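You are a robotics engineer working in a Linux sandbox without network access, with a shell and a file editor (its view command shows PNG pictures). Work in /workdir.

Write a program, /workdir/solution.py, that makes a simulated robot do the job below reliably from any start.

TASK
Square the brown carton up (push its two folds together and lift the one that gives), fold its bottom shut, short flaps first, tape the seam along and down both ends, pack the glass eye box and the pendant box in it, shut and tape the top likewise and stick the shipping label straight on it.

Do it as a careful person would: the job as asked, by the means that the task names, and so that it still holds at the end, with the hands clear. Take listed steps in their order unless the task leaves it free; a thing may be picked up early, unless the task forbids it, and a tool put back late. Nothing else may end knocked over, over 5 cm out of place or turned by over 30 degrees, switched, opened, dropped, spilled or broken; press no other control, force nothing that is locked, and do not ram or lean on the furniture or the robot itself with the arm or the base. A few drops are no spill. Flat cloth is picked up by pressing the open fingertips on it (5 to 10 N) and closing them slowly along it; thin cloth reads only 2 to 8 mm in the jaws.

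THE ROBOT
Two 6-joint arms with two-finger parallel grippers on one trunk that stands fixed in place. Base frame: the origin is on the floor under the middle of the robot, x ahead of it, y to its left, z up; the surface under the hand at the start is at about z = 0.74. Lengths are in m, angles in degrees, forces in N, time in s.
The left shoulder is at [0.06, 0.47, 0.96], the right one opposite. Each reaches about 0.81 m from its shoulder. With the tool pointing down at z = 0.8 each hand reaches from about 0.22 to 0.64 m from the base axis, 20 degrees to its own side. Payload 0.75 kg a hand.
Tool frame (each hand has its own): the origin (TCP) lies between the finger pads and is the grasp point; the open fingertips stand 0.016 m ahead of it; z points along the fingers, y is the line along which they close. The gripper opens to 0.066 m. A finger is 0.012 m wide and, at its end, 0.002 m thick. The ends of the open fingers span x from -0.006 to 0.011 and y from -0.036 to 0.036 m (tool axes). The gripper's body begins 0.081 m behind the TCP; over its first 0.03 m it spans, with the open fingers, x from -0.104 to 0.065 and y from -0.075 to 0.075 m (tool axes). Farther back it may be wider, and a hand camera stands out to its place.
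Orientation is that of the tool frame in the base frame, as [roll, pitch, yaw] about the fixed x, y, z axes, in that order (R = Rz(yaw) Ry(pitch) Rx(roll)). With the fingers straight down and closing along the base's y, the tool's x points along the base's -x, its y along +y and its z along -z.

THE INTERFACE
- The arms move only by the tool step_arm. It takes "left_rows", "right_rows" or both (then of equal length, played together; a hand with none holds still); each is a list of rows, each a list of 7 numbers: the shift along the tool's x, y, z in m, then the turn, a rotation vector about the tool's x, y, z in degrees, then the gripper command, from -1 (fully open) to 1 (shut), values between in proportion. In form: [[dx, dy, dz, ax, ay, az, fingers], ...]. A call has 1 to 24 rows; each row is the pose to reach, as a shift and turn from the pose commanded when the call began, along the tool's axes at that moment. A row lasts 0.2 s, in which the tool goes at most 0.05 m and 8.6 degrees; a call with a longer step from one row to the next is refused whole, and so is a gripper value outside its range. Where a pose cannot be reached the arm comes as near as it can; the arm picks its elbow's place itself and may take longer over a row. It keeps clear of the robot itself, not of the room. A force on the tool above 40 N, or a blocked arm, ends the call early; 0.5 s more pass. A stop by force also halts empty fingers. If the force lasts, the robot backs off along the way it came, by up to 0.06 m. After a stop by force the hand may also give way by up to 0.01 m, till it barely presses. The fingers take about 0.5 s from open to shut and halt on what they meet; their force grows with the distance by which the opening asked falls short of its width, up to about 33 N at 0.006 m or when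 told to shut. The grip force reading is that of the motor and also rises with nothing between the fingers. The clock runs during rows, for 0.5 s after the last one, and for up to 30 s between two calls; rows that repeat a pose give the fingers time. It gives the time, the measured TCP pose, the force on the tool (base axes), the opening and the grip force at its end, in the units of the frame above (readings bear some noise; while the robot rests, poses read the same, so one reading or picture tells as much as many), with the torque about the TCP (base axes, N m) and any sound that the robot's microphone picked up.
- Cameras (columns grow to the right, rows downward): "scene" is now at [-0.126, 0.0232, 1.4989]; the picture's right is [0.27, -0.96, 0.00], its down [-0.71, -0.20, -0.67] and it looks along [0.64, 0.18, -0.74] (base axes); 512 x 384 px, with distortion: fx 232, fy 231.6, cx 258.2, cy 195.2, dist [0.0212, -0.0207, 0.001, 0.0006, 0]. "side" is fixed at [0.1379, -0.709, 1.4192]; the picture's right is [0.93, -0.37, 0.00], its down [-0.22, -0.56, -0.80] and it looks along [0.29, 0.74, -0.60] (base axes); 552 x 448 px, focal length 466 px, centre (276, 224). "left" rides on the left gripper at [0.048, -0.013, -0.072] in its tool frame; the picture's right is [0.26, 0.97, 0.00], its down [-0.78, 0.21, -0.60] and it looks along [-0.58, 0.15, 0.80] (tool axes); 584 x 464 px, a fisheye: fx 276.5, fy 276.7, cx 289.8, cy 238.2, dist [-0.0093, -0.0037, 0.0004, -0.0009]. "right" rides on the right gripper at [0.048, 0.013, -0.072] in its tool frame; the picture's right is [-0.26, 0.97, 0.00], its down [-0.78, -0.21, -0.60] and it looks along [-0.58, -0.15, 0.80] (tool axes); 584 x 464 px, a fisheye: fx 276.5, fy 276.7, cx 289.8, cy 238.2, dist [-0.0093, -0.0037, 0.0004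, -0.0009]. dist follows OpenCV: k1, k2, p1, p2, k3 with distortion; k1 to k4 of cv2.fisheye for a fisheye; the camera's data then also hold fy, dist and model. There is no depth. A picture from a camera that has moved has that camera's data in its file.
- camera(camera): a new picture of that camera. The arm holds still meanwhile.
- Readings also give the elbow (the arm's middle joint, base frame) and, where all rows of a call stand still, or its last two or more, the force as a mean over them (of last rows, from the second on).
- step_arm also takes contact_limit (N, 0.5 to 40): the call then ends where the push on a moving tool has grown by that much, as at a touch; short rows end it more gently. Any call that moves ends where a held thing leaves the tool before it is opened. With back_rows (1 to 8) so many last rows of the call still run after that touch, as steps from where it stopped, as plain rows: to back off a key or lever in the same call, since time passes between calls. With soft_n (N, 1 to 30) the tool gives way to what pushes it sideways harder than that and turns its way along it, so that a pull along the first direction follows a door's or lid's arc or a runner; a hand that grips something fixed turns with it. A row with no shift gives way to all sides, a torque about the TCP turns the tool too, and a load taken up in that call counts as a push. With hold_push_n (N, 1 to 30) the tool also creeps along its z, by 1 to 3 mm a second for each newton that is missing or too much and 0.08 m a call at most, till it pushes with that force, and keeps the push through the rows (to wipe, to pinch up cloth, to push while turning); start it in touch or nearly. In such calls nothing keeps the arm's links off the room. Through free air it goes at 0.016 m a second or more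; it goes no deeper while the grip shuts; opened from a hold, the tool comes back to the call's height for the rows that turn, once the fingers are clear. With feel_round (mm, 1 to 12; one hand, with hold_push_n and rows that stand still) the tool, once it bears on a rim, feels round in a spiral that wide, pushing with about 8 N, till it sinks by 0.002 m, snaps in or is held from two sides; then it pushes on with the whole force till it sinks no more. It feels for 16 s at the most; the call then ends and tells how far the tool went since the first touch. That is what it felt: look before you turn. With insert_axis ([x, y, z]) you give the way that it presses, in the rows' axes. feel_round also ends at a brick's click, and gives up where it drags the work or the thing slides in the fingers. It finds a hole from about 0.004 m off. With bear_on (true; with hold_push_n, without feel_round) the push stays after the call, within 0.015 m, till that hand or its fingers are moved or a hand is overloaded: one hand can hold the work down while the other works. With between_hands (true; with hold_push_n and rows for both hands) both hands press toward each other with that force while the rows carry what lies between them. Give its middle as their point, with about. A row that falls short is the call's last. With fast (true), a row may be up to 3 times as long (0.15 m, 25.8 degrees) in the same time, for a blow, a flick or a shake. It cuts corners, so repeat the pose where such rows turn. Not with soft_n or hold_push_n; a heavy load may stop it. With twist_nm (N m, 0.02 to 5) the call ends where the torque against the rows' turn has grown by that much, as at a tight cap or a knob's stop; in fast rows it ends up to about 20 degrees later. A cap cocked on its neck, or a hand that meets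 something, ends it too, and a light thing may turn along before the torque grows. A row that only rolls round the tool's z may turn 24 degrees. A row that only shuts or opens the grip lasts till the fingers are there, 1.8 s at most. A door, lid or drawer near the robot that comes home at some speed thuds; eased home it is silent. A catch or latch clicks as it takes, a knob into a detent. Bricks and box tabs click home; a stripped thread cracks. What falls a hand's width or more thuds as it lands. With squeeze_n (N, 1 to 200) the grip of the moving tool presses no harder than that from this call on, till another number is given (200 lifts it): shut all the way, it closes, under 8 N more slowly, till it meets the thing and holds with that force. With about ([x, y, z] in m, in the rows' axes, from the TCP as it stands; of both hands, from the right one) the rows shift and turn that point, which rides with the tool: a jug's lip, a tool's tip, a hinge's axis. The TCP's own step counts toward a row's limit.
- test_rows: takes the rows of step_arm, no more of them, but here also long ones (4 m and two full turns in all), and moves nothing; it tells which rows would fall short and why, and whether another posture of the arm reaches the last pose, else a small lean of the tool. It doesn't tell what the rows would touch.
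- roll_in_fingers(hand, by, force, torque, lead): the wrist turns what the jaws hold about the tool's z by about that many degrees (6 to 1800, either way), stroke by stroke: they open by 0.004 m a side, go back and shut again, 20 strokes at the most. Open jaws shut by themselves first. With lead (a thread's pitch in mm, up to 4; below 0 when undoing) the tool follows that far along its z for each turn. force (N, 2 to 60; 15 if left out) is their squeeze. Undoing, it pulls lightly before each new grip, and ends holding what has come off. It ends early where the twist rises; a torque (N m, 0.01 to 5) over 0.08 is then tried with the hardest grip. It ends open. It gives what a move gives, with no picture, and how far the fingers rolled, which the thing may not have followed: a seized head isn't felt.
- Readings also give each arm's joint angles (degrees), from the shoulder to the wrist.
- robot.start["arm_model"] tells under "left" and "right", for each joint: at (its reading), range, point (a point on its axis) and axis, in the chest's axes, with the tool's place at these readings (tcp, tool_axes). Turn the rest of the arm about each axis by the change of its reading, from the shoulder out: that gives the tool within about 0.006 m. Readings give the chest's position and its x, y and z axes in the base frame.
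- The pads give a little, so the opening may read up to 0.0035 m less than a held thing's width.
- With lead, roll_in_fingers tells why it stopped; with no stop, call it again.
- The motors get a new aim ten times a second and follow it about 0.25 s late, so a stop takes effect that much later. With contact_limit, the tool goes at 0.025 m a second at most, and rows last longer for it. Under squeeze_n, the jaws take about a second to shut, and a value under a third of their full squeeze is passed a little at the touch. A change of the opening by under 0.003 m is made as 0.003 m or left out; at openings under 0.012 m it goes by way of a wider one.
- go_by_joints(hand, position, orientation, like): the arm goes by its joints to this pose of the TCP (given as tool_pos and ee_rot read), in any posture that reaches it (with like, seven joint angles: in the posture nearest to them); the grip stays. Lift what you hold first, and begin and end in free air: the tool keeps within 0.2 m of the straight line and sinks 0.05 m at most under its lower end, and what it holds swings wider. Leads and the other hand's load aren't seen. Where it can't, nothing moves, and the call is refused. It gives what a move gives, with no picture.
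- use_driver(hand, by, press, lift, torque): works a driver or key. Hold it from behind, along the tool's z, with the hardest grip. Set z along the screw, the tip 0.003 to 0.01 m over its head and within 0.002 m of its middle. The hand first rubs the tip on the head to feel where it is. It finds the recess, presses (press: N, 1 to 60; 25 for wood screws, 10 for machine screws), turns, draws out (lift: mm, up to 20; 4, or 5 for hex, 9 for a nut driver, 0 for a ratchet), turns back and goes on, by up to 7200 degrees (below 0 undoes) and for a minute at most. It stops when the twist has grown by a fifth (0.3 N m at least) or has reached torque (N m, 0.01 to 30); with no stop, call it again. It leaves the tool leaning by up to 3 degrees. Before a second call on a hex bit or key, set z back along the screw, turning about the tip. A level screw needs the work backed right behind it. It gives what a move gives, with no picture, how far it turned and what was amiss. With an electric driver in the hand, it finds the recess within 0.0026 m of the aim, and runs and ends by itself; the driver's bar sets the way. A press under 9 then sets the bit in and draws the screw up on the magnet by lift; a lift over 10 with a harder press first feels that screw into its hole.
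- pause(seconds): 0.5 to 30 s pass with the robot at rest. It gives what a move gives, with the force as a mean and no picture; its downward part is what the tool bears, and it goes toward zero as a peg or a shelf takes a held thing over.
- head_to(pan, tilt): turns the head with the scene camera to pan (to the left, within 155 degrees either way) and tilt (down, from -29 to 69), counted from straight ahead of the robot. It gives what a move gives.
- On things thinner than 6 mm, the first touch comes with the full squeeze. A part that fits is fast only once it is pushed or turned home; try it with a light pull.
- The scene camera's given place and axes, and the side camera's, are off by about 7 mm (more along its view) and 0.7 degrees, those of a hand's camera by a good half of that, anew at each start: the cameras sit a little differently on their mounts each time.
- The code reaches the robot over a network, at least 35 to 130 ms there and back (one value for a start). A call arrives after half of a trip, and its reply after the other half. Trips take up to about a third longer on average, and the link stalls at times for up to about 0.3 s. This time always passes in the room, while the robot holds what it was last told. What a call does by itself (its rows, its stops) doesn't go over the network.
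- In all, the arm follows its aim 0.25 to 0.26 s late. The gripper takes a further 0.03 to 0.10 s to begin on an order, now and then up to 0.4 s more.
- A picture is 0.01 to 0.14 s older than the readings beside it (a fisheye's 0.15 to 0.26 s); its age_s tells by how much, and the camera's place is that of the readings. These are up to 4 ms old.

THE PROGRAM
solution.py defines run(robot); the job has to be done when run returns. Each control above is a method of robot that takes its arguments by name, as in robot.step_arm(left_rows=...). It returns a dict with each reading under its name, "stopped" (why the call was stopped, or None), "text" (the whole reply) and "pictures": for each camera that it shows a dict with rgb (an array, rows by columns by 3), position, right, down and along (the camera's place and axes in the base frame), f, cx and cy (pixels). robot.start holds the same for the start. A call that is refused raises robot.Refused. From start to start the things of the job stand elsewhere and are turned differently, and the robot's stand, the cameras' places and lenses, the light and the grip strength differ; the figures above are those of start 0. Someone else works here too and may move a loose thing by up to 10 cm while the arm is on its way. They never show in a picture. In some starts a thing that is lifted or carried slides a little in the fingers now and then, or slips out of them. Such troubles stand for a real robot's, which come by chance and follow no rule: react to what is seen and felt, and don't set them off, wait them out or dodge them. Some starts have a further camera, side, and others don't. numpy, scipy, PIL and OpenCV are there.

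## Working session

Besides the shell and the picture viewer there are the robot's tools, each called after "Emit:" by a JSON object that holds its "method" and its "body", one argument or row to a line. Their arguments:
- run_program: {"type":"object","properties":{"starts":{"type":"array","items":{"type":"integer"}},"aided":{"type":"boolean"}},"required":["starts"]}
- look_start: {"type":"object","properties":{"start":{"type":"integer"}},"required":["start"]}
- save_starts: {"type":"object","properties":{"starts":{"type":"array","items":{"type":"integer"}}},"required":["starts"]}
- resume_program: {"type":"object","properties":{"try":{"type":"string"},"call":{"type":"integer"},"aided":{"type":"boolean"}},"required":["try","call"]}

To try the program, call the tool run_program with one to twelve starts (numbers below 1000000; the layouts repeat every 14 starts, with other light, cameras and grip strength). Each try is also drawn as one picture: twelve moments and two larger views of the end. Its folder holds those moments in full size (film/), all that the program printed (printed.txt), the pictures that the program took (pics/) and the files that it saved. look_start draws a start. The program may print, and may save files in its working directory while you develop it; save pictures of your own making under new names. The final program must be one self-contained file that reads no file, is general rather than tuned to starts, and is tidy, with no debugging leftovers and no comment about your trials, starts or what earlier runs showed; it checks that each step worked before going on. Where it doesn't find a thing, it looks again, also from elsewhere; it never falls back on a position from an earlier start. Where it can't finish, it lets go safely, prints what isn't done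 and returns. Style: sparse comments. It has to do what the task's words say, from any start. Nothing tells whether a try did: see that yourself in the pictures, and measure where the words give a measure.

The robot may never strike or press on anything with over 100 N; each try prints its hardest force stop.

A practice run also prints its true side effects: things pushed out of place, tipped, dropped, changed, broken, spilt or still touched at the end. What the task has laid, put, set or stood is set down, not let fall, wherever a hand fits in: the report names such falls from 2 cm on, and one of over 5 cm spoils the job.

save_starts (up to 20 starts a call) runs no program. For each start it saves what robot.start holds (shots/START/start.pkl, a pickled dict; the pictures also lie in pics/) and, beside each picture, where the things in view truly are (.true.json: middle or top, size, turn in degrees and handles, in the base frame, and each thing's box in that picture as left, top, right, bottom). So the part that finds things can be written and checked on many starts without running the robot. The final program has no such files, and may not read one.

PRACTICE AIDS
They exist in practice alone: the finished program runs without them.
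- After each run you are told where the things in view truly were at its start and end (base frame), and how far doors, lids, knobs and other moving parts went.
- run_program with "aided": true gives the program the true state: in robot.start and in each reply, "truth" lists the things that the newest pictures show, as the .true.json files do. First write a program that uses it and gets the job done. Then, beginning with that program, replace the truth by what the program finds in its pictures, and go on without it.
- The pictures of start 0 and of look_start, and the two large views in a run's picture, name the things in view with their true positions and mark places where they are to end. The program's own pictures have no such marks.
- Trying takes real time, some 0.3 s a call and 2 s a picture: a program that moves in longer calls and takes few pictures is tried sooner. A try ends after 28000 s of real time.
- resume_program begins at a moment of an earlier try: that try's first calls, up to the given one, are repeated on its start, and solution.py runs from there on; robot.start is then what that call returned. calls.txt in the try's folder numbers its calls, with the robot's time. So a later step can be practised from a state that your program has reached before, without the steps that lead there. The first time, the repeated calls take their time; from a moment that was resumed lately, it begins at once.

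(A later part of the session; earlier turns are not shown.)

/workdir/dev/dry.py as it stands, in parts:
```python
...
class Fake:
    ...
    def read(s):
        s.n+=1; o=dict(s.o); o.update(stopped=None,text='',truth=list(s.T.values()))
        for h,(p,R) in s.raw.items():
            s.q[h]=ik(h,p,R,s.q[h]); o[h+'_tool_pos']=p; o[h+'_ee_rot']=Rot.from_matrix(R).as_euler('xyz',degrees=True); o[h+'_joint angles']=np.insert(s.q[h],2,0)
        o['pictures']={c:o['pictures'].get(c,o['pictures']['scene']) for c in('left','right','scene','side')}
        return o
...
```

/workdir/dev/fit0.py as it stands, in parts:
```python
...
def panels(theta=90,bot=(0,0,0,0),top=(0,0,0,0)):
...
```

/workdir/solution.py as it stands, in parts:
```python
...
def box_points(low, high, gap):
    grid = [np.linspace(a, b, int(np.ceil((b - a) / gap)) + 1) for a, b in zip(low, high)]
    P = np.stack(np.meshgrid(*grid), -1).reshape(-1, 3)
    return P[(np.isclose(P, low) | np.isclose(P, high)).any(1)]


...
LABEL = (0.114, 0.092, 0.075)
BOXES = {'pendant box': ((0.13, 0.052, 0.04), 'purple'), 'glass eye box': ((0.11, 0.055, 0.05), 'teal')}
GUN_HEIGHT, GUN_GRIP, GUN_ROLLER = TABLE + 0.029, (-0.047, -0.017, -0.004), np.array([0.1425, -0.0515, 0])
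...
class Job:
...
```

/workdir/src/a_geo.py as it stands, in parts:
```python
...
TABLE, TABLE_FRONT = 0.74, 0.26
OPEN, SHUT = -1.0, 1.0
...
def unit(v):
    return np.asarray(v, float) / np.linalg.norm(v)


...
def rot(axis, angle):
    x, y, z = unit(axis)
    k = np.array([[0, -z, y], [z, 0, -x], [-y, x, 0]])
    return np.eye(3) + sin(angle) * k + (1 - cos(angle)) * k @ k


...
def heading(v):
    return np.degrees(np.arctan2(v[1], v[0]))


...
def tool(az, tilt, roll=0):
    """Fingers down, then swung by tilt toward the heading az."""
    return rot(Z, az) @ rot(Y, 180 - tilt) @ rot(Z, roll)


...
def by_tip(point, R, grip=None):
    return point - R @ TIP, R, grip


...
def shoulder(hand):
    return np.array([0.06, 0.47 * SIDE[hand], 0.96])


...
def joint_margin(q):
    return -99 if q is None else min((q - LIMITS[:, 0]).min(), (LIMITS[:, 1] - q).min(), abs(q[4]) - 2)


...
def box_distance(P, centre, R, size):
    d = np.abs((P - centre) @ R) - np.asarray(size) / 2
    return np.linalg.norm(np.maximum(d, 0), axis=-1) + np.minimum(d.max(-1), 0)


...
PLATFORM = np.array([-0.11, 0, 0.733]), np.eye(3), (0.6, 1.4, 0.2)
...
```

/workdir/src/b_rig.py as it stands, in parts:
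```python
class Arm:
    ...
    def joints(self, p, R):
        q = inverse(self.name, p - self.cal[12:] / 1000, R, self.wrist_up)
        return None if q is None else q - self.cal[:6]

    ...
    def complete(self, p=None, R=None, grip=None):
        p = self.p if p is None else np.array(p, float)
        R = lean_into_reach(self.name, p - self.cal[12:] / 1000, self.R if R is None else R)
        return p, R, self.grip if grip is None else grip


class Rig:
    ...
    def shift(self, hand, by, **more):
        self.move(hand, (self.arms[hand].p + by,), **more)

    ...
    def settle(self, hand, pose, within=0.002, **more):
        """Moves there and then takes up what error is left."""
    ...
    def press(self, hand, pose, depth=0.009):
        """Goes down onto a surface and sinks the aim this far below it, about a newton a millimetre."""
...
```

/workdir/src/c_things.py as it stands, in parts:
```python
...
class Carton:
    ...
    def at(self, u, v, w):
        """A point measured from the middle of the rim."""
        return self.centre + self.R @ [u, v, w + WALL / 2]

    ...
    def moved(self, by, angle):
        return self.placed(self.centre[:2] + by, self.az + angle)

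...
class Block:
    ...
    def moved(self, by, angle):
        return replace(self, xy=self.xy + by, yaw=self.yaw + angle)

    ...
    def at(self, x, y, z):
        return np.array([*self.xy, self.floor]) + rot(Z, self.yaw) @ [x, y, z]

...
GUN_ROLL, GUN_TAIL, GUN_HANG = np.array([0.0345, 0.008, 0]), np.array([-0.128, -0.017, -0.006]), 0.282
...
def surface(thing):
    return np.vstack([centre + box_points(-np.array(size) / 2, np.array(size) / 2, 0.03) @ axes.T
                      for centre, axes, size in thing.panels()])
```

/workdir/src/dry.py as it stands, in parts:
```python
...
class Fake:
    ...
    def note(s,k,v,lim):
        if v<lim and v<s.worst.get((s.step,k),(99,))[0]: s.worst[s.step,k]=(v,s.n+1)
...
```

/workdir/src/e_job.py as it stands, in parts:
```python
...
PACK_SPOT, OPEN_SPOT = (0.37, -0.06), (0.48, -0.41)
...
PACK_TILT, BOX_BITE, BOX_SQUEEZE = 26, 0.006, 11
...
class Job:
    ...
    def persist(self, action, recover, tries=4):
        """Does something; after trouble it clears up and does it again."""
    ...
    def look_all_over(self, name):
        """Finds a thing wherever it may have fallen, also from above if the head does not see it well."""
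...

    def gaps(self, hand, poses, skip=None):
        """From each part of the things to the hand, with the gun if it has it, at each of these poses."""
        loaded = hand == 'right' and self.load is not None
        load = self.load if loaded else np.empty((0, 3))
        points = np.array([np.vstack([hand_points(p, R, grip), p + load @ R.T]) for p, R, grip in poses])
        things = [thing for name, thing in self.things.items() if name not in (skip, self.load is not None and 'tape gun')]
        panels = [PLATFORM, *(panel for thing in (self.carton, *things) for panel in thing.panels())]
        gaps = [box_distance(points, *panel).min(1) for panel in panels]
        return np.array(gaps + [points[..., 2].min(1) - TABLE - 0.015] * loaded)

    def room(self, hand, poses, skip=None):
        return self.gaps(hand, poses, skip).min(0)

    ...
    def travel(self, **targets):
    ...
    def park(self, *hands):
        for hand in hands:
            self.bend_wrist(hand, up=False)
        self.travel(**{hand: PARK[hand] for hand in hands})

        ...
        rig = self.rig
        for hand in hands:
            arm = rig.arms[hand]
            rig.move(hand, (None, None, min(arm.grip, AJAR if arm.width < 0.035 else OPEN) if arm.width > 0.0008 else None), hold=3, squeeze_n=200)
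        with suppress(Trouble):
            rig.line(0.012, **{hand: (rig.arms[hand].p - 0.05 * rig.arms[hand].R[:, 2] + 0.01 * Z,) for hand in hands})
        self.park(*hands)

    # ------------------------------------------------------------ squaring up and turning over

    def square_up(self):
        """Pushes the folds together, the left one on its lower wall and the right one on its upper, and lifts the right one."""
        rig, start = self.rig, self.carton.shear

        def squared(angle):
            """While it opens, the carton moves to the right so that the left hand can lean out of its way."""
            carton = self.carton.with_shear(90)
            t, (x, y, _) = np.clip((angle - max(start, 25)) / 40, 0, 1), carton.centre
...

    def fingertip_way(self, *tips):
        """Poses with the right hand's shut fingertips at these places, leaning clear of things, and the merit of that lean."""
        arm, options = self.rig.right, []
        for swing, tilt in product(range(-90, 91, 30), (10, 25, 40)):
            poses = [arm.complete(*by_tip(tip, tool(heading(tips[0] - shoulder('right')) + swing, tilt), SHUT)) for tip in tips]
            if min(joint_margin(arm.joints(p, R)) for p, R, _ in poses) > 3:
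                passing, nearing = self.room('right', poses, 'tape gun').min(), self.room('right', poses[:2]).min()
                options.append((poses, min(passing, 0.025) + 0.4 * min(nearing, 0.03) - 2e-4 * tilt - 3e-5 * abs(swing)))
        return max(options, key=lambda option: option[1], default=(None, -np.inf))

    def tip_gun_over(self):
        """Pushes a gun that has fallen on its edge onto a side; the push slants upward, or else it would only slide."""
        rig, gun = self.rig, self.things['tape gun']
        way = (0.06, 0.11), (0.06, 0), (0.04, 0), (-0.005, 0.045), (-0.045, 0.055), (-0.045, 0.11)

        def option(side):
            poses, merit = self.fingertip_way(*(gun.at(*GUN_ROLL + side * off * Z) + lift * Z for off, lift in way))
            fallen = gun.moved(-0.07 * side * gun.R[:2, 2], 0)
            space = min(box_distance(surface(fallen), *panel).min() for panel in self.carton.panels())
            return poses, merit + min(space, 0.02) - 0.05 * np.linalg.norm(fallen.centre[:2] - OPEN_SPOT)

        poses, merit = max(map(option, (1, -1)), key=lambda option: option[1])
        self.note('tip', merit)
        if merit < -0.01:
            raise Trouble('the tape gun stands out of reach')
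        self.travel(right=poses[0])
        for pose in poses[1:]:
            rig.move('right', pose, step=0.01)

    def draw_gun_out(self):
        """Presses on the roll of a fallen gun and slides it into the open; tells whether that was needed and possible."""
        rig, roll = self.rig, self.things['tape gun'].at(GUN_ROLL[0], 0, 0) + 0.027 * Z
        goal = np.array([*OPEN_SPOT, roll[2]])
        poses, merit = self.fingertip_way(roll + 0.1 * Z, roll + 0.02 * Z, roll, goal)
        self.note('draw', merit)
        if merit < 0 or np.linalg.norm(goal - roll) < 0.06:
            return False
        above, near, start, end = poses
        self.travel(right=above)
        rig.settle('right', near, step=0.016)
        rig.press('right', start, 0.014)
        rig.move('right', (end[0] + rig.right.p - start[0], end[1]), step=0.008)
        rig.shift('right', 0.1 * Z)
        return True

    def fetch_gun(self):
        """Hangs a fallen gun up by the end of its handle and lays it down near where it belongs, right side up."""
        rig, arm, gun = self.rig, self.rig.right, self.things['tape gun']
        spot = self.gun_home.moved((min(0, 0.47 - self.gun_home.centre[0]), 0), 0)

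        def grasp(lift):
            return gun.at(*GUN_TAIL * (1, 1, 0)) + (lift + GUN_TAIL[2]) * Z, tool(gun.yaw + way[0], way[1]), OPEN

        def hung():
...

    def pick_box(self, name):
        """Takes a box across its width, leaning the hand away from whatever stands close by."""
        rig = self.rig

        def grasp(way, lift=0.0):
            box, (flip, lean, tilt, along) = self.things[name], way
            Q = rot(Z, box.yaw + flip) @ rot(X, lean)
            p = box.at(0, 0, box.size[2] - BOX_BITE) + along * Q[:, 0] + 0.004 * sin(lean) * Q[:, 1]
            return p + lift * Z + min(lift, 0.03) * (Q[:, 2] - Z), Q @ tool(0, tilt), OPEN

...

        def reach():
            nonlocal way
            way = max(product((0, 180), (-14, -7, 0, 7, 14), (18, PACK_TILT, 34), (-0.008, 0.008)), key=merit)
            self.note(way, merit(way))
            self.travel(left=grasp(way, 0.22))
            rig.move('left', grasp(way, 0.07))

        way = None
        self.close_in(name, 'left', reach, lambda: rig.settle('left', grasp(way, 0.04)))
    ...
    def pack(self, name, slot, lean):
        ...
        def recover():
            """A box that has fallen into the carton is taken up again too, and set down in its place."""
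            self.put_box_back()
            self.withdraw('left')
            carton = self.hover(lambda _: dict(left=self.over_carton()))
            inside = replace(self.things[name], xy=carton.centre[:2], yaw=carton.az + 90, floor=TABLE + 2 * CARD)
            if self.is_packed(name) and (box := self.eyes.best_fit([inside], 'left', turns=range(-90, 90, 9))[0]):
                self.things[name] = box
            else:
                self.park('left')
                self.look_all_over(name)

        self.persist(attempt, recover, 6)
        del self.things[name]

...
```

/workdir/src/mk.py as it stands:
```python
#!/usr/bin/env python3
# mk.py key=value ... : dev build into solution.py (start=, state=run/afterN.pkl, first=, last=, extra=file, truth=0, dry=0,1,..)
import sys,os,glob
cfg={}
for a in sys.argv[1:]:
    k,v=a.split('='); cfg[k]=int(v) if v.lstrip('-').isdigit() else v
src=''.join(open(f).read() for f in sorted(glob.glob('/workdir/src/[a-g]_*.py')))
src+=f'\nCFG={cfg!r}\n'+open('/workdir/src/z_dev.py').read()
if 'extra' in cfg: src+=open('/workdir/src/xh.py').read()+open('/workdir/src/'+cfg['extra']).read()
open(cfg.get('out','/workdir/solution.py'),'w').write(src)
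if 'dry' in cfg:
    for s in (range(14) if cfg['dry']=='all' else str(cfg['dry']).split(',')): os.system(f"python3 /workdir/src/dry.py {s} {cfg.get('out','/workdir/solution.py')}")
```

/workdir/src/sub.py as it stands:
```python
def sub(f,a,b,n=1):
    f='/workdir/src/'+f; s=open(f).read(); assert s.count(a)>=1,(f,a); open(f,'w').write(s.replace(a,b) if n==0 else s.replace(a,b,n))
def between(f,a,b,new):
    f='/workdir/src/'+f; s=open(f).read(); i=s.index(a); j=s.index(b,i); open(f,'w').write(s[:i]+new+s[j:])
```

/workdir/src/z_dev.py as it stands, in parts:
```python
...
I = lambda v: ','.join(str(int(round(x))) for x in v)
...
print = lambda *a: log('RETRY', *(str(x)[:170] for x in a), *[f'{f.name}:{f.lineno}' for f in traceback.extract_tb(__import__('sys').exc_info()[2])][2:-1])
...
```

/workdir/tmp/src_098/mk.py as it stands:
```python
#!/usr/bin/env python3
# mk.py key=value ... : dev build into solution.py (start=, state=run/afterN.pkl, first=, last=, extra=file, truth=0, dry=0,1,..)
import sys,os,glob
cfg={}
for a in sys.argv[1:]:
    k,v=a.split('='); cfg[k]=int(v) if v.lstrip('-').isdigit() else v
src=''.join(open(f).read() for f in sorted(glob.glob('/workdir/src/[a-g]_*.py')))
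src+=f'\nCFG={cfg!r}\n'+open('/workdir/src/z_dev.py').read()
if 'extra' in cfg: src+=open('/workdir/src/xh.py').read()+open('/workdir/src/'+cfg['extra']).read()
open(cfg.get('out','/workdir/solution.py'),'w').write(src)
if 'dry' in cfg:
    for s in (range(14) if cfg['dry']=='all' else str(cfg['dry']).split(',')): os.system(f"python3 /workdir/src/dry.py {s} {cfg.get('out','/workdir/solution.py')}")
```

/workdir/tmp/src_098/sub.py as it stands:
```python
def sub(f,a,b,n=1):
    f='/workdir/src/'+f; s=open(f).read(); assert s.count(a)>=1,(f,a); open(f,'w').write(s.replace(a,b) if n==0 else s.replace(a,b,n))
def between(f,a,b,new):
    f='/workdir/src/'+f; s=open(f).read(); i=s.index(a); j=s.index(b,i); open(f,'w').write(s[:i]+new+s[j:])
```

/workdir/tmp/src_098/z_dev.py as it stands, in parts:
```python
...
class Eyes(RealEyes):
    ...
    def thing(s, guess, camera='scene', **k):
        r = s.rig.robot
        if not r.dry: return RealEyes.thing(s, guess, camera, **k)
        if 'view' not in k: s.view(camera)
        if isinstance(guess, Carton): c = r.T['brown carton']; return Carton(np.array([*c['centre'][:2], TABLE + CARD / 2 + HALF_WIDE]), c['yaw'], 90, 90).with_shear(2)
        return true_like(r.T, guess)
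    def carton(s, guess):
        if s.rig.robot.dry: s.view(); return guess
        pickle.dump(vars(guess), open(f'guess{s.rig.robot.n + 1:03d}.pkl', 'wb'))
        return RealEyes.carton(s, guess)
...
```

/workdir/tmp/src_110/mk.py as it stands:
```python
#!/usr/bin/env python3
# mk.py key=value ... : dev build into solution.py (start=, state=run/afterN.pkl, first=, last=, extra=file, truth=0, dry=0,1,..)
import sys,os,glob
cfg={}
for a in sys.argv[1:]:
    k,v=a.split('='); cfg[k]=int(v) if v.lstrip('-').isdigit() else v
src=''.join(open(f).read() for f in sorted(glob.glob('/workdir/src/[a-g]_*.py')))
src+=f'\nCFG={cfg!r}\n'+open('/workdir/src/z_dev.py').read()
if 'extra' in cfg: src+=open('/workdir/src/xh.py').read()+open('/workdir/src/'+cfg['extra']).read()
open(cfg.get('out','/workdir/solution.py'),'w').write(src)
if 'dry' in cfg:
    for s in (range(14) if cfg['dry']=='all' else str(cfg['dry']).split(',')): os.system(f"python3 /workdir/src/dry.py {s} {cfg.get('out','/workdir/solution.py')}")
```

```bash
cd /workdir/src; cp -r /workdir/src /workdir/tmp/src_128; cat > /tmp/ed.py <<'E'
from sub import *
f='e_job.py'
s=open(f).read()
a=s.index("    def fingertip_way(self, *tips):"); b=s.index("    def tip_gun_over")
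s=s[:a]+s[b:]
a=s.index("    def draw_gun_out(self):"); b=s.index("    def fetch_gun")
s=s[:a]+'''    def draw_gun_out(self):
        """Slides a fallen gun into the open by its roll; tells whether that was needed and possible."""
        roll = self.things['tape gun'].at(GUN_ROLL[0], 0, 0) + 0.027 * Z
        by = OPEN_SPOT - roll[:2]
        return np.linalg.norm(by) > 0.06 and self.draw('right', 'tape gun', roll, by, 0.014)

'''+s[b:]
open(f,'w').write(s)
sub(f,"self.fingertip_way(*(gun.at(*GUN_ROLL + side * off * Z) + lift * Z for off, lift in way))","self.fingertip_way('right', 'tape gun', [gun.at(*GUN_ROLL + side * off * Z) + lift * Z for off, lift in way])")
sub(f,'''    # ------------------------------------------------------------ squaring up and turning over
''','''    def fingertip_way(self, hand, name, tips):
        """Poses with the shut fingertips at these places by a thing, leaning clear of the others, and the merit of that lean."""
        arm, options = self.rig.arms[hand], []
        for swing, tilt in product(range(-90, 91, 30), (10, 25, 40)):
            poses = [arm.complete(*by_tip(tip, tool(heading(tips[0] - shoulder(hand)) + swing, tilt), SHUT)) for tip in tips]
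            if min(joint_margin(arm.joints(p, R)) for p, R, _ in poses) > 3:
                passing, nearing = self.room(hand, poses, name).min(), self.room(hand, poses[:2]).min()
                options.append((poses, min(passing, 0.025) + 0.4 * min(nearing, 0.03) - 2e-4 * tilt - 3e-5 * abs(swing)))
        return max(options, key=lambda option: option[1], default=(None, -np.inf))

    def draw(self, hand, name, top, by, depth):
        """Presses the fingertips on a thing's top and slides it along the table; tells whether the hand had room for that."""
        rig = self.rig
        poses, merit = self.fingertip_way(hand, name, [top + 0.1 * Z, top + 0.02 * Z, top, top + [*by, 0]])
        self.note('draw', np.round(by, 2), round(merit, 3))
        if merit < 0:
            return False
        above, near, start, end = poses
        self.travel(**{hand: above})
        rig.settle(hand, near, step=0.016)
        rig.press(hand, start, depth)
        rig.shift(hand, end[0] - start[0], step=0.008)
        rig.shift(hand, 0.1 * Z)
        return True

    # ------------------------------------------------------------ squaring up and turning over
''')
sub(f,'''    def pick_box(self, name):
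''','''    def draw_box_out(self, name):
        """Slides a box away from what stands close by; tells whether that was needed and possible."""
        box = self.things[name]
        others = [panel for thing in (self.carton, *self.things.values()) if thing is not box for panel in thing.panels()]

        def space(by, height=box.size[2]):
            points = surface(replace(box.moved(by, 0), size=(*box.size[:2], height)))
            return min(box_distance(points, *panel).min() for panel in others)

        def merit(by):
            x, y = box.xy + by
            scrapes = min(space(by * t) for t in (0.15, 0.3, 0.5, 0.75)) < min(space(0), 0.01) - 0.002
            return min(space(by, 0.17), 0.06) - 0.1 * np.linalg.norm(by) - (scrapes or not (0.28 < x < 0.55 and y < 0.42))

        by = max((far * rot(Z, angle)[:2, 0] for far in (0.04, 0.07, 0.1, 0.14) for angle in range(0, 360, 15)), key=merit)
        self.note('out', round(merit(by), 3), round(space(0, 0.17), 3))
        top = box.at(0, 0, box.size[2]) - [*0.008 * unit(by), 0]
        if box.floor > TABLE or merit(by) < space(0, 0.17) + 0.005 or not self.draw('left', name, top, by, 0.008):
            return False
        self.park('left')
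        self.look_all_over(name)
        return True

    def pick_box(self, name):
''')
sub(f,'''        def reach():
            nonlocal way
            way = max(product((0, 180), (-14, -7, 0, 7, 14), (18, PACK_TILT, 34), (-0.008, 0.008)), key=merit)
            self.note(way, merit(way))
''','''        def reach():
            nonlocal way
            ways = list(product((0, 180), (-14, -7, 0, 7, 14), (18, PACK_TILT, 34), (-0.008, 0.008)))
            way = max(ways, key=merit)
            self.note(way, round(merit(way), 4), np.round(self.room('left', [grasp(way, z) for z in (0, 0.02, 0.04, 0.07)], name), 3))
            if merit(way) < -0.02 and self.draw_box_out(name):
                way = max(ways, key=merit)
''')
sub(f,'''                self.park('left')
                self.look_all_over(name)

        self.persist(attempt, recover, 6)''','''                self.park('left')
                self.look_all_over(name)
                self.draw_box_out(name)

        self.persist(attempt, recover, 6)''')
E
PYTHONPATH=. python3 /tmp/ed.py; grep -n "def unit" -A3 a_geo.py; grep -n "def box_distance" -A6 a_geo.py; ls ../runs/*/after8.pkl | tail -20 | tr '\n' ' '; cat dry.py | head -70; grep -n "def shift" -A4 b_rig.py; grep -n "def rise" -A4 b_rig.py
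```

```text
25:def unit(v):
26-    return np.asarray(v, float) / np.linalg.norm(v)
27-
28-
142:def box_distance(P, centre, R, size):
143-    d = np.abs((P - centre) @ R) - np.asarray(size) / 2
144-    return np.linalg.norm(np.maximum(d, 0), axis=-1) + np.minimum(d.max(-1), 0)
145-
146-
147-# Rail, motor, the two cameras and the wrist, in tool millimetres.
148-HAND_PARTS = [((-28, -75, -94), (25, 75, -67)), ((-38, -30, -132), (15, 30, -94)), ((-104, -25, -111), (-60, 25, -85)),
../runs/099_start23/after8.pkl ../runs/099_start5/after8.pkl ../runs/099_start6/after8.pkl ../runs/109_start17/after8.pkl ../runs/109_start30/after8.pkl ../runs/109_start38/after8.pkl ../runs/113_start32/after8.pkl ../runs/113_start35/after8.pkl ../runs/113_start37/after8.pkl ../runs/113_start38/after8.pkl ../runs/113_start39/after8.pkl ../runs/113_start40/after8.pkl ../runs/114_start41/after8.pkl ../runs/114_start42/after8.pkl ../runs/114_start43/after8.pkl ../runs/114_start47/after8.pkl ../runs/114_start48/after8.pkl ../runs/114_start50/after8.pkl ../runs/114_start51/after8.pkl ../runs/114_start53/after8.pkl #!/usr/bin/env python3
import sys,os,pickle,json,glob,numpy as np
os.makedirs('/workdir/tmp/dry',exist_ok=True); os.chdir('/workdir/tmp/dry')
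G={'__name__':'__main__'}; exec(compile(open(sys.argv[2]).read(),'solution.py','exec'),G); globals().update({k:v for k,v in G.items() if not k.startswith('__') and k!='print'})
start=int(sys.argv[1])
GUNS={0:(0.474,-0.426,10),1:(0.58,-0.384,-1),3:(0.574,-0.44,9)}
if os.path.exists('/workdir/src/guns.json'): GUNS.update({int(k):v for k,v in json.load(open('/workdir/src/guns.json')).items()})
GP=np.vstack([box_points(np.array([-153,-25,-15]),np.array([-31,-3,15]),20),[(34+54*cos(a),8+54*sin(a),z) for a in range(0,360,20) for z in (-29,29)],[(142.5+11*cos(a),-51.5+11*sin(a),z) for a in range(0,360,45) for z in (-27,27)]])/1000-[0.1425,-0.0515,0.002]
NAMES='survey square_up set_creases take_near_flaps stand_up flip turn_over fold_short_flaps fold_long_flaps to_tape_spot slide_to half_turn take_gun bring_gun lay_tape put_gun_back fetch_gun look_all_over pick_box put_box_in take_label stick_label'.split()
class Fake:
    class Refused(Exception): pass
    def __init__(s):
        s.o=pickle.load(open(f'/workdir/shots/{start}/start.pkl','rb')); s.T={}; s.worst={}; s.step=''
        for f in glob.glob(f'/workdir/shots/{start}/pics/*.true.json'):
            for t in json.load(open(f))['things']: s.T[t['name']]=t
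        if 'red tape gun' not in s.T:
            g=GUNS.get(start,GUNS[0]); s.T['red tape gun']={'name':'red tape gun','centre':[g[0],g[1],0.769],'size':[0.307,0.125,0.058],'yaw':g[2]}
        s.raw={h:(np.array(s.o[h+'_tool_pos']),Rotation.from_euler('xyz',s.o[h+'_ee_rot'],degrees=True).as_matrix()) for h in SIDE}; s.g={h:-1 for h in SIDE}; s.n=0
        if CFG.get('state'):
            st=pickle.load(open('/workdir/runs/'+CFG['state'],'rb')); s.raw={h:a['sent'] for h,a in st['arms'].items()}; s.g={h:a['grip'] for h,a in st['arms'].items()}; s.T.update({k:v for k,v in st['T'].items() if 'gun' not in k}); s.n=st['n']
        s.up={h:bool(CFG.get('state')) and st['arms'][h]['wrist_up'] for h in SIDE}; s.q={h:inverse(h,*s.raw[h],s.up[h]) for h in SIDE}; s.rows=0; s.start=s.read(); s.n-=1
    def read(s,why=None):
        s.n+=1; o=dict(s.o); o.update(stopped=why,text='heard: rip'+(' snap' if getattr(getattr(s,'job',0),'corner',(0,0))[1]==0.06 else ''),truth=list(s.T.values()),clock=s.rows*0.2+s.n*0.6)
        for h,(p,R) in s.raw.items():
            q=s.q[h]+(s.sag(h) if hasattr(s,'job') else 0); p,R=forward(h,q)[:2]
            o[h+'_tool_pos']=p; o[h+'_ee_rot']=Rotation.from_matrix(R).as_euler('xyz',degrees=True); o[h+'_joint angles']=np.insert(q,2,0); o[h+'_width']=max(0.033*(1-s.g[h]),0.022)
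        o['pictures']={c:None for c in('left','right','scene','side')}
        return o
    def sag(s,h):
        tcp,_,e,w=forward(h,s.q[h]); load=sum(k*np.hypot(*(a-shoulder(h))[:2]) for k,a in((8.8,e),(8.8,w),(4.9,tcp))); return np.array([0,0.15+0.1*load,0.5,0,0,0])
    def note(s,k,v,lim):
        if v<lim and v<s.worst.get((s.step,k),(99,))[0]: s.worst[s.step,k]=(v,s.n+1)
    def step_arm(s,**kw):
        names=[f.name for f in traceback.extract_stack()]; known=[x for x in names if x in NAMES]; s.step=s.step.split(':')[0]+':'+(known[-1] if known else '')
        P={}; n=len(kw.get('left_rows') or kw.get('right_rows')); base=dict(s.raw); job=s.job; s.rows+=n
        for i in range(n):
            for h in SIDE:
                if h+'_rows' in kw:
                    r=kw[h+'_rows'][i]; p0,R0=base[h]; p=p0+R0@r[:3]; R=R0@turn(r[3:6]); w=rotvec(s.raw[h][1].T@R)
                    if np.linalg.norm(p-s.raw[h][0])>0.05 or np.linalg.norm(w)>8.6: s.note(h+' ROWLONG',-1,0)
                    s.raw[h]=(p,R); s.g[h]=r[6]; q=inverse(h,p,R,s.up[h])
                    s.note(h+' jump',-np.abs(q-s.q[h]).max(),-22); s.q[h]=q
                    s.note(h+' j6',abs(q[4]),8); s.note(h+' j4',q[2],24); s.note(h+' j5',175-abs(q[3]),6); s.note(h+' j7',175-abs(q[5]),6)
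                a=job.rig.arms[h]; p,R=a.pose(s.q[h]+s.sag(h)); P[h]=hand_points(p,R,s.g[h]); w=forward(h,s.q[h])[3]
                held=h=='right' and job.armed and p[2]>0.83
                if held: P[h]=np.vstack([P[h],p+R@ROLLER_IN_HAND+GP@(R@GUN_IN_HAND).T])
                if h+'_rows' not in kw: continue
                s.note(h+' table',(P[h][:,2].min()-0.74)*1000,6); s.note(h+' platform',1000*box_distance(np.vstack([P[h],w-[0,0,0.03]]),[-0.11,0,0.733],np.eye(3),[0.6,1.4,0.2]).min(),10)
                for k,t in job.things.items():
                    if not(h=='right' and k=='tape gun' and any(z in s.step for z in('gun','lay'))): s.note(h+' '+k,1000*min(box_distance(P[h],*b).min() for b in t.panels()),8)
                if 'leaflet' in s.T: t=s.T['leaflet']; s.note(h+' leaflet',1000*box_distance(P[h],t['centre'],rot(Z,t['yaw']),t['size']).min(),8)
                if job.carton and CFG.get('cc'): s.note(h+' body-carton',1000*min(box_distance(P[h][:len(HAND_BODY)],*b).min() for b in job.carton.panels()),5)
            if np.linalg.norm(s.raw['left'][0]-s.raw['right'][0])<0.45: s.note('hands',1000*np.linalg.norm(P['left'][:,None]-P['right'],axis=-1).min(),18)
            if 'contact_limit' in kw and i==n*45//100: return s.read(f"stopped in row {i+1} (x): row's line")
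        return s.read()
    def go_by_joints(s,hand,position,orientation,like):
        s.up[hand]=like[5]<0; s.raw[hand]=np.array(position),Rotation.from_euler('xyz',orientation,degrees=True).as_matrix(); s.q[hand]=inverse(hand,*s.raw[hand],s.up[hand]); return s.read()
    def camera(s,camera): return s.read()
    def pause(s,seconds): return s.read()
    def head_to(s,**k): return s.read()
f=Fake(); G['run'](f); out={}
for (st,k),(v,n) in f.worst.items(): out.setdefault(st,[]).append(f'{k.replace("left","L").replace("right","R")}={v:.0f}@{n}')
print(f'[{start}] calls {f.n} t {f.rows*0.2+f.n*0.6:.0f}',*[f"\n  {st}: "+', '.join(v) for st,v in out.items()])
166:    def shift(self, hand, by, **more):
167-        self.move(hand, (self.arms[hand].p + by,), **more)
168-
169-    def grip(self, hold=3, **grips):
170-        self.line(hold=hold, **{hand: (None, None, grip) for hand, grip in grips.items()})
30:    def rise(self):
31-        """How far the hand stands above its aim."""
32-        return self.true_pose()[0][2] - self.p[2]
33-
34-    def aim_here(self):
```

```bash
cd /workdir/src; python3 mk.py out=/workdir/tmp/off_solution.py; cat > /workdir/tmp/crowd.py <<'E'
import sys,pickle,os,numpy as np,time
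os.makedirs('/workdir/tmp/dry',exist_ok=True); os.chdir('/workdir/tmp/dry')
G={'__name__':'x'}; exec(compile(open('/workdir/tmp/off_solution.py').read(),'solution.py','exec'),G); globals().update({k:v for k,v in G.items() if not k.startswith('__') and k!='print'})
class Stop(Exception): pass
def load(run):
    st=pickle.load(open(f'/workdir/runs/{run}/after8.pkl','rb'))
    class R: start=pickle.load(open('/workdir/shots/0/start.pkl','rb')); n=0
    job=Job(R()); mk=lambda x: x and G[x[0]](**x[1])
    for h,a in job.rig.arms.items(): vars(a).update(st['arms'][h])
    job.carton=mk(st['carton']); job.things={k:mk(v) for k,v in st['things'].items()}; job.load=None
    return job
def trial(job,name):
    out=[]; job.note=lambda *a: out.append(a) if a[0]!='detour' else None
    def stop(*a,**k): raise Stop()
    def trav(**k):
        if out[-1][0]!='draw': raise Stop()
    job.travel=trav
    for f in('settle','press','shift','move'): setattr(job.rig,f,lambda *a,**k:None)
    job.park=lambda *a:None
    def look(n): job.things[n]=job.things[n].moved(out[-1][1],0)
    job.look_all_over=look
    dbo=Job.draw_box_out
    def d(n):
        r=dbo(job,n); out.append(('done',r))
        if r:
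            job.draw_box_out=lambda n:False
            try: job.pick_box(n)
            except Stop: pass
        raise Stop()
    job.draw_box_out=d
    t=time.process_time()
    try: job.pick_box(name)
    except Stop: pass
    return out,time.process_time()-t
if __name__=='__main__':
  rng=np.random.default_rng(int(sys.argv[1]))
  job=load('114_start42'); job.things.pop('glass eye box'); job.things['pendant box']=replace(job.things['pendant box'],xy=np.array([0.429,0.13]),yaw=96); print(job.things['label'].xy,job.carton.centre); print(*trial(job,'pendant box'))
  runs=['099_start23','099_start5','099_start6','109_start17','109_start30','113_start32','113_start35','113_start37','113_start38','113_start39','113_start40','114_start41','114_start42','114_start43','114_start47','114_start48','114_start50','114_start51','114_start53']
  for i in range(int(sys.argv[2])):
    run=runs[rng.integers(len(runs))]; job=load(run); name=list(BOXES)[rng.integers(2)]
    if name=='pendant box': job.things.pop('glass eye box')
    b0=job.things[name]
    while True:
        b=b0.moved(rng.uniform(0.05,0.1)*rot(Z,rng.uniform(0,360))[:2,0],rng.uniform(-20,20))
        P=b.at(0,0,0.02)+box_points(-np.array(b.size)/2*(1,1,0.1),np.array(b.size)/2*(1,1,0.1),0.006)@rot(Z,b.yaw).T
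        gap=min(box_distance(P,*p).min() for t in(job.carton,*job.things.values()) if t is not b0 for p in t.panels())
        if gap>0.005 and b.xy[0]>0.23: break
    job.things[name]=b; out,t=trial(job,name)
    if out[0][1]<-0.004: print(run[9:],name[:3],I(b.xy*1000),f'y{b.yaw:.0f} gap{gap*1000:.0f}',str(out).replace('np.float64','').replace('array','').replace(' ',''),f'{t:.1f}s')
E
cd /workdir; (python3 tmp/crowd.py 1 60 > tmp/c1.txt 2>&1 &  python3 tmp/crowd.py 2 60 > tmp/c2.txt 2>&1; wait); cut -c1-260 tmp/c1.txt; tail -n +3 tmp/c2.txt | cut -c1-260
```

```text
[0.515 0.179] [ 0.372 -0.06   0.785]
[((180, 14, 34, -0.008), np.float64(-0.0388), array([0.001, 0.003, 0.001, 0.019])), ('out', np.float64(0.046), np.float64(0.001)), ('draw', array([-0.07,  0.12]), np.float64(0.01)), ('done', True), ((0, 0, 26, 0.008), np.float64(-0.0), array([0.021, 0.034, 0.0
51 pen 255,114 y-3 gap38 [((180,14,26,0.008),(-0.0309),([-0.002,0.,0.004,-0.001])),('out',(0.043),(0.007)),('draw',([0.03,0.1]),(0.013)),('done',True),((180,0,26,0.008),(-0.0),([0.027,0.036,0.046,0.058]))] 2.7s
35 gla 295,126 y-103 gap20 [((0,0,34,-0.008),(-0.005),([0.012,0.024,0.041,0.044]))] 1.0s
40 gla 253,112 y86 gap8 [((180,-14,26,-0.008),(-0.0253),([0.001,0.003,0.013,0.033])),('out',(0.046),(0.005)),('draw',([0.04,0.14]),(0.01)),('done',True),((0,0,26,0.008),(-0.0),([0.025,0.032,0.044,0.06]))] 1.9s
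30 gla 248,232 y-90 gap51 [((180,14,18,0.008),(-0.0134),([0.007,0.016,0.022,0.028]))] 0.6s
51 gla 231,353 y-63 gap98 [((180,14,34,-0.008),(-0.0183),([0.005,0.01,0.012,0.019]))] 0.4s
48 gla 233,144 y-73 gap53 [((180,14,18,-0.008),(-0.0524),([0.,-0.,-0.001,0.])),('out',(0.027),(0.023)),('done',False)] 0.8s
50 gla 324,186 y-86 gap16 [((0,0,26,-0.008),(-0.0055),([0.009,0.017,0.03,0.058]))] 1.1s
47 pen 491,296 y46 gap23 [((180,14,18,-0.008),(-0.0145),([0.007,0.013,0.017,0.028]))] 0.7s
51 pen 258,113 y-10 gap30 [((180,14,26,0.008),(-0.0328),([0.003,0.005,0.001,0.001])),('out',(0.038),(-0.001)),('draw',([0.03,0.1]),(0.011)),('done',True),((180,0,26,0.008),(-0.0),([0.021,0.03,0.041,0.052]))] 1.8s
6 pen 355,131 y-105 gap15 [((0,7,34,-0.008),(-0.0097),([0.009,0.011,0.02,0.041]))] 0.6s
6 pen 432,231 y-108 gap16 [((0,14,18,-0.008),(-0.0536),([-0.001,0.001,0.001,0.019])),('out',(0.053),(0.01)),('draw',([-0.07,0.02]),(0.004)),('done',True),((0,0,26,0.008),(-0.0),([0.024,0.037,0.042,0.055]))] 1.9s
39 pen 463,122 y94 gap6 [((180,14,26,0.008),(-0.0649),([-0.002,0.003,0.001,0.029])),('out',(0.046),(0.001)),('draw',([-0.1,0.1]),(0.002)),('done',True),((0,0,26,0.008),(-0.0),([0.039,0.048,0.06,0.056]))] 1.7s
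39 gla 368,159 y75 gap14 [((180,14,26,0.008),(-0.0109),([0.007,0.02,0.038,0.056]))] 0.6s
17 gla 333,232 y-85 gap12 [((0,0,26,-0.008),(-0.0074),([0.008,0.014,0.029,0.057]))] 0.6s
53 gla 390,256 y81 gap7 [((0,0,26,0.008),(-0.0131),([0.003,0.014,0.029,0.052]))] 0.7s
41 gla 253,332 y-89 gap39 [((180,14,26,0.008),(-0.0062),([0.011,0.019,0.026,0.033]))] 0.5s
23 pen 245,135 y-12 gap50 [((180,7,18,0.008),(-0.0114),([0.008,0.007,0.009,0.012]))] 0.6s
48 pen 407,149 y-103 gap12 [((0,14,26,-0.008),(-0.0723),([-0.007,-0.,-0.,0.019])),('out',(0.05),(0.0)),('draw',([-0.07,0.07]),(0.006)),('done',True),((0,0,26,0.008),(-0.0),([0.034,0.043,0.054,0.066]))] 1.9s
35 gla 240,155 y-88 gap56 [((0,-14,26,0.008),(-0.0369),([-0.004,0.004,0.013,0.022])),('out',(0.019),(0.026)),('done',False)] 0.8s
41 gla 236,205 y-92 gap53 [((0,-14,18,0.008),(-0.0332),([-0.002,0.005,0.01,0.018])),('out',(0.015),(0.053)),('done',False)] 0.9s
47 gla 344,234 y-106 gap17 [((0,0,26,-0.008),(-0.0065),([0.008,0.016,0.03,0.058]))] 0.7s
38 gla 282,131 y-77 gap30 [((0,-14,34,0.008),(-0.0074),([0.013,0.024,0.038,0.049]))] 0.5s
30 gla 247,371 y-104 gap77 [((0,-14,26,-0.008),(-0.0061),([0.014,0.021,0.025,0.03]))] 0.6s
41 gla 232,341 y-104 gap59 [((0,-14,34,-0.008),(-0.0254),([0.002,0.007,0.011,0.017])),('out',(0.017),(0.059)),('done',False)] 0.8s
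23 pen 322,86 y-2 gap10 [((180,0,26,0.008),(-0.0511),([-0.002,-0.002,-0.002,-0.001])),('out',(0.038),(-0.0)),('draw',([-0.04,0.14]),(-0.004)),('done',False)] 1.2s
47 gla 238,180 y-96 gap80 [((0,-14,26,-0.008),(-0.022),([0.002,0.009,0.014,0.021])),('out',(0.053),(0.052)),('done',False)] 1.1s
39 pen 441,235 y80 gap26 [((0,-7,26,-0.008),(-0.0215),([0.005,0.001,0.003,0.016])),('out',(0.053),(0.012)),('draw',([-0.05,0.05]),(0.026)),('done',True),((0,0,26,0.008),(-0.0),([0.024,0.036,0.043,0.054]))] 1.9s
37 gla 247,369 y-84 gap115 [((180,14,26,-0.008),(-0.0077),([0.011,0.018,0.023,0.029]))] 0.5s
51 gla 239,347 y-55 gap92 [((180,14,26,-0.008),(-0.0061),([0.014,0.019,0.022,0.028]))] 0.4s
5 pen 436,164 y41 gap44 [((0,-14,26,0.008),(-0.0049),([0.021,0.018,0.013,0.014]))] 0.7s
48 gla 234,249 y-75 gap80 [((180,14,26,-0.008),(-0.0196),([0.003,0.009,0.013,0.019]))] 0.4s
53 pen 419,233 y95 gap49 [((180,14,26,0.008),(-0.0098),([0.008,0.013,0.02,0.029]))] 0.7s
32 pen 439,244 y66 gap33 [((180,7,26,-0.008),(-0.0089),([0.009,0.009,0.01,0.023]))] 0.7s
6 pen 416,263 y-106 gap40 [((0,0,26,-0.008),(-0.0074),([0.01,0.01,0.008,0.019]))] 0.7s
6 pen 334,132 y-102 gap16 [((0,0,34,-0.008),(-0.0052),([0.012,0.02,0.032,0.049]))] 0.6s
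40 gla 241,144 y81 gap43 [((180,-14,34,-0.008),(-0.0148),([0.007,0.013,0.018,0.023]))] 0.6s
48 gla 294,115 y-76 gap10 [((0,-14,34,-0.008),(-0.0123),([0.009,0.022,0.036,0.043]))] 0.4s
17 pen 462,180 y-76 gap9 [((0,14,26,-0.008),(-0.0216),([0.002,0.002,0.005,0.02])),('out',(0.05),(0.009)),('draw',([-0.07,0.07]),(0.017)),('done',True),((0,0,26,0.008),(-0.0),([0.063,0.068,0.073,0.081]))] 2.4s
```

```bash
cd /workdir/src; cat > /tmp/ed.py <<'E'
from sub import *
f='e_job.py'
sub(f,'''    def draw(self, hand, name, top, by, depth):
        """Presses the fingertips on a thing's top and slides it along the table; tells whether the hand had room for that."""
        rig = self.rig
        poses, merit = self.fingertip_way(hand, name, [top + 0.1 * Z, top + 0.02 * Z, top, top + [*by, 0]])
''','''    def draw(self, hand, name, spots, by, depth):
        """Presses the fingertips on one of these spots of a thing and slides it; tells whether the hand had room for that."""
        rig = self.rig
        options = [self.fingertip_way(hand, name, [spot + 0.1 * Z, spot + 0.02 * Z, spot, spot + [*by, 0]]) for spot in spots]
        poses, merit = max(options, key=lambda option: option[1])
''')
sub(f,"self.draw('right', 'tape gun', roll, by, 0.014)","self.draw('right', 'tape gun', [roll], by, 0.014)")
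sub(f,'''        others = [panel for thing in (self.carton, *self.things.values()) if thing is not box for panel in thing.panels()]
''','''        others = self.obstacles(skip=name)
''')
sub(f,'''        things = [thing for name, thing in self.things.items() if name not in (skip, self.load is not None and 'tape gun')]
        panels = [PLATFORM, *(panel for thing in (self.carton, *things) for panel in thing.panels())]
        gaps = [box_distance(points, *panel).min(1) for panel in panels]
''','''        gaps = [box_distance(points, *panel).min(1) for panel in self.obstacles(skip)]
''')
sub(f,'''    def gaps(self, hand, poses, skip=None):
''','''    def obstacles(self, skip):
        things = [thing for name, thing in self.things.items() if name not in (skip, self.load is not None and 'tape gun')]
        return [PLATFORM, *(panel for thing in (self.carton, *things) for panel in thing.panels())]

    def gaps(self, hand, poses, skip=None):
''')
sub(f,'''        top = box.at(0, 0, box.size[2]) - [*0.008 * unit(by), 0]
        if box.floor > TABLE or merit(by) < space(0, 0.17) + 0.005 or not self.draw('left', name, top, by, 0.008):
''','''        spots = [box.at(along, 0, box.size[2]) - [*0.008 * unit(by), 0] for along in (0, -0.03, 0.03)]
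        if box.floor > TABLE or merit(by) < space(0, 0.17) + 0.003 or not self.draw('left', name, spots, by, 0.008):
''')
sub(f,"if merit(way) < -0.02 and","if merit(way) < -0.012 and")
sub(f,"min(space(by, 0.17), 0.06) - 0.1 * np.linalg.norm(by)","min(space(by, 0.17), 0.075) - 0.15 * np.linalg.norm(by)")
E
PYTHONPATH=. python3 /tmp/ed.py; python3 mk.py out=/workdir/tmp/off_solution.py; cd /workdir; sed -i 's/out\[0\]\[1\]<-0.004/out[0][1]<-0.012/' tmp/crowd.py; (python3 tmp/crowd.py 1 60 > tmp/c1.txt 2>&1 &  python3 tmp/crowd.py 2 60 > tmp/c2.txt 2>&1; wait); (cat tmp/c1.txt; tail -n +3 tmp/c2.txt) | sed -E 's/\(\[[-0-9.,]+\]\)\)/)/g' | cut -c1-200; cd src; python3 mk.py last=10
```

```text
[0.515 0.179] [ 0.372 -0.06   0.785]
[((180, 14, 34, -0.008), np.float64(-0.0388), array([0.001, 0.003, 0.001, 0.019])), ('out', np.float64(0.054), np.float64(0.001)), ('draw', array([-0.1,  0.1]), np.float64(0.013)), ('done', True), ((0
51 pen 255,114 y-3 gap38 [((180,14,26,0.008),(-0.0309),),('out',(0.023),(-0.002)),('draw',([0.04,0.06]),(0.015)),('done',True),((180,0,26,0.008),(-0.0),)] 2.3s
40 gla 253,112 y86 gap8 [((180,-14,26,-0.008),(-0.0253),),('out',(0.041),(0.005)),('draw',([0.04,0.14]),(0.025)),('done',True),((0,0,26,0.008),(-0.0),)] 2.2s
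30 gla 248,232 y-90 gap51 [((180,14,18,0.008),(-0.0134),),('out',(0.018),(0.03)),('done',False)] 0.9s
51 gla 231,353 y-63 gap98 [((180,14,34,-0.008),(-0.0183),),('out',(0.06),(-0.008)),('draw',([0.1,0.]),(0.028)),('done',True),((0,0,26,0.008),(-0.0),)] 1.9s
48 gla 233,144 y-73 gap53 [((180,14,18,-0.008),(-0.0524),),('out',(0.023),(0.0)),('draw',([0.05,0.05]),(0.022)),('done',True),((180,0,26,0.008),(-0.0),)] 2.0s
47 pen 491,296 y46 gap23 [((180,14,18,-0.008),(-0.0145),),('out',(0.064),(0.025)),('draw',([-0.02,0.07]),(0.031)),('done',True),((0,0,26,0.008),(-0.0),)] 2.4s
51 pen 258,113 y-10 gap30 [((180,14,26,0.008),(-0.0328),),('out',(0.024),(-0.001)),('draw',([0.04,0.06]),(0.013)),('done',True),((0,0,26,0.008),(-0.0001),)] 2.4s
6 pen 432,231 y-108 gap16 [((0,14,18,-0.008),(-0.0536),),('out',(0.06),(0.01)),('draw',([-0.07,0.07]),(0.011)),('done',True),((0,0,26,0.008),(-0.0),)] 3.0s
39 pen 463,122 y94 gap6 [((180,14,26,0.008),(-0.0649),),('out',(0.054),(0.001)),('draw',([-0.1,0.1]),(0.017)),('done',True),((0,0,26,0.008),(-0.0),)] 2.2s
53 gla 390,256 y81 gap7 [((0,0,26,0.008),(-0.0131),),('out',(0.064),(0.007)),('draw',([-0.07,0.02]),(0.031)),('done',True),((0,0,26,0.008),(-0.0),)] 3.3s
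48 pen 407,149 y-103 gap12 [((0,14,26,-0.008),(-0.0723),),('out',(0.055),(0.0)),('draw',([-0.07,0.07]),(0.006)),('done',True),((0,0,26,0.008),(-0.0),)] 2.3s
35 gla 240,155 y-88 gap56 [((0,-14,26,0.008),(-0.0369),),('out',(0.016),(0.021)),('done',False)] 0.8s
41 gla 236,205 y-92 gap53 [((0,-14,18,0.008),(-0.0332),),('out',(0.011),(0.017)),('done',False)] 1.2s
41 gla 232,341 y-104 gap59 [((0,-14,34,-0.008),(-0.0254),),('out',(0.014),(0.003)),('draw',([0.05,0.05]),(0.025)),('done',True),((0,0,26,-0.008),(-0.0016),)] 2.1s
23 pen 322,86 y-2 gap10 [((180,0,26,0.008),(-0.0511),),('out',(0.026),(-0.0)),('draw',([-0.03,0.1]),(-0.004)),('done',False)] 1.7s
47 gla 238,180 y-96 gap80 [((0,-14,26,-0.008),(-0.022),),('out',(0.054),(0.015)),('draw',([0.05,0.05]),(0.025)),('done',True),((0,0,26,0.008),(-0.0),)] 2.5s
39 pen 441,235 y80 gap26 [((0,-7,26,-0.008),(-0.0215),),('out',(0.064),(0.012)),('draw',([-0.07,0.02]),(0.027)),('done',True),((0,0,26,0.008),(-0.0),)] 2.6s
48 gla 234,249 y-75 gap80 [((180,14,26,-0.008),(-0.0196),),('out',(0.032),(0.003)),('draw',([0.07,0.12]),(0.027)),('done',True),((0,0,26,0.008),(-0.0),)] 3.9s
40 gla 241,144 y81 gap43 [((180,-14,34,-0.008),(-0.0148),),('out',(0.041),(0.015)),('draw',([0.05,0.09]),(0.029)),('done',True),((0,0,26,0.008),(-0.0),)] 2.4s
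48 gla 294,115 y-76 gap10 [((0,-14,34,-0.008),(-0.0123),),('out',(0.015),(-0.0)),('draw',([0.,0.07]),(0.023)),('done',True),((0,0,26,0.008),(-0.0),)] 1.9s
17 pen 462,180 y-76 gap9 [((0,14,26,-0.008),(-0.0216),),('out',(0.058),(0.009)),('draw',([-0.09,0.05]),(0.027)),('done',True),((0,0,26,0.008),(-0.0),)] 2.2s
```

```bash
cd /workdir/src; cat > /tmp/ed.py <<'E'
from sub import *
f='e_job.py'
sub(f,"box.at(along, 0, box.size[2]) - [*0.008 * unit(by), 0] for along in (0, -0.03, 0.03)]","box.at(part * box.size[0], 0, box.size[2]) - [*0.008 * unit(by), 0] for part in (0, -0.3, 0.3)]")
E
PYTHONPATH=. python3 /tmp/ed.py; python3 mk.py last=10
```

```text
(no output)
```

Emit:
{"method": "run_program", "body": {
  "starts": [70],
  "aided": true
}}

```text
start 70: the program ran to its end; ended at 883 s after 492 calls; force stops 0; side effects: none; picture: runs/129_start70/film.png
truly, at the start (base frame, m): brown carton middle [0.412, -0.028, 0.742], turned -90.0 degrees; glass eye box middle [0.297, 0.156, 0.765], turned -52.0 degrees; brown carton inside top [0.375, -0.028, 0.836], turned -90.0 degrees; pendant box middle [0.402, 0.206, 0.76], turned 94.0 degrees; shipping label middle [0.51, 0.18, 0.815], turned -90.0 degrees; brown carton left bottom flap middle [0.326, -0.015, 0.749], turned to 0.0 degrees (shut 90.0, open 0.0); brown carton front bottom flap middle [0.322, -0.028, 0.742], turned to 0.0 degrees (shut 90.0, open 0.0); brown carton left wall middle [0.412, -0.015, 0.749], turned to 2.0 degrees (shut 90.0, open 0.0); brown carton back bottom flap middle [0.322, -0.212, 0.752], turned to 0.0 degrees (shut 90.0, open 0.0); brown carton back wall middle [0.412, -0.212, 0.752], turned to 178.0 degrees (shut 90.0, open 0.0); brown carton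 right bottom flap middle [0.326, -0.225, 0.745], turned to -0.0 degrees (shut 90.0, open 0.0); label feeder middle [0.536, 0.18, 0.777], turned -90.0 degrees; brown carton right wall middle [0.412, -0.225, 0.745], turned to 2.0 degrees (shut 90.0, open 0.0); brown carton left top flap middle [0.498, -0.015, 0.749], turned to 0.0 degrees (shut 90.0, open 0.0); brown carton front top flap middle [0.502, -0.028, 0.742], turned to 0.0 degrees (shut 90.0, open 0.0); brown carton back top flap middle [0.502, -0.212, 0.752], turned to 0.0 degrees (shut 90.0, open 0.0)
truly, at the end (base frame, m): brown carton middle [0.271, -0.066, 0.785], turned 88.0 degrees; glass eye box middle [0.379, -0.116, 0.772], turned 4.0 degrees; brown carton inside top [0.365, -0.068, 0.748], turned 88.0 degrees; pendant box middle [0.38, -0.035, 0.767], turned 179.0 degrees; shipping label middle [0.51, 0.18, 0.815], turned -90.0 degrees; brown carton right top flap middle [0.369, 0.058, 0.868], turned to -20.1 degrees (shut 90.0, open 0.0); brown carton back top flap middle [0.461, -0.065, 0.875], turned to -1.2 degrees (shut 90.0, open 0.0); brown carton front top flap middle [0.272, -0.066, 0.875], turned to 1.2 degrees (shut 90.0, open 0.0); brown carton left top flap middle [0.363, -0.189, 0.868], turned to -20.5 degrees (shut 90.0, open 0.0); brown carton right wall middle [0.369, 0.041, 0.785], turned to 88.0 degrees (shut 90.0, open 0.0); brown carton back wall middle [0.46, -0.065, 0.785], turned to 92.0 degrees (shut 90.0, open 0.0); brown carton right bottom flap middle [0.369, -0.005, 0.746], turned to 89.7 degrees (shut 90.0, open 0.0); brown carton left wall middle [0.363, -0.172, 0.785], turned to 88.0 degrees (shut 90.0, open 0.0); brown carton back bottom flap middle [0.413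, -0.064, 0.742], turned to 89.9 degrees (shut 90.0, open 0.0); brown carton front bottom flap middle [0.318, -0.067, 0.742], turned to 89.9 degrees (shut 90.0, open 0.0); brown carton left bottom flap middle [0.362, -0.125, 0.746], turned to 89.7 degrees (shut 90.0, open 0.0)
truly, parts that move: brown carton left bottom flap turns from 90 (shut) to 0 (open) degrees: 0 at the start, -40.8 to 96.6 on the way, 89.7 at the end; brown carton front bottom flap turns from 90 (shut) to 0 (open) degrees: 0 at the start, -2.2 to 90.4 on the way, 89.9 at the end; brown carton left wall turns from 90 (shut) to 0 (open) degrees: 2 at the start, 2 to 135 on the way, 88 at the end; brown carton back bottom flap turns from 90 (shut) to 0 (open) degrees: 0 at the start, -4.6 to 90.3 on the way, 89.9 at the end; brown carton back wall turns from 90 (shut) to 0 (open) degrees: 178 at the start, 45 to 178 on the way, 92 at the end; brown carton right bottom flap turns from 90 (shut) to 0 (open) degrees: -0 at the start, -41.1 to 94.1 on the way, 89.7 at the end; brown carton right wall turns from 90 (shut) to 0 (open) degrees: 2 at the start, 2 to 135 on the way, 88 at the end; brown carton left top flap turns from 90 (shut) to 0 (open) degrees: 0 at the start, -41 to 2.2 on the way, -20.5 at the end
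```

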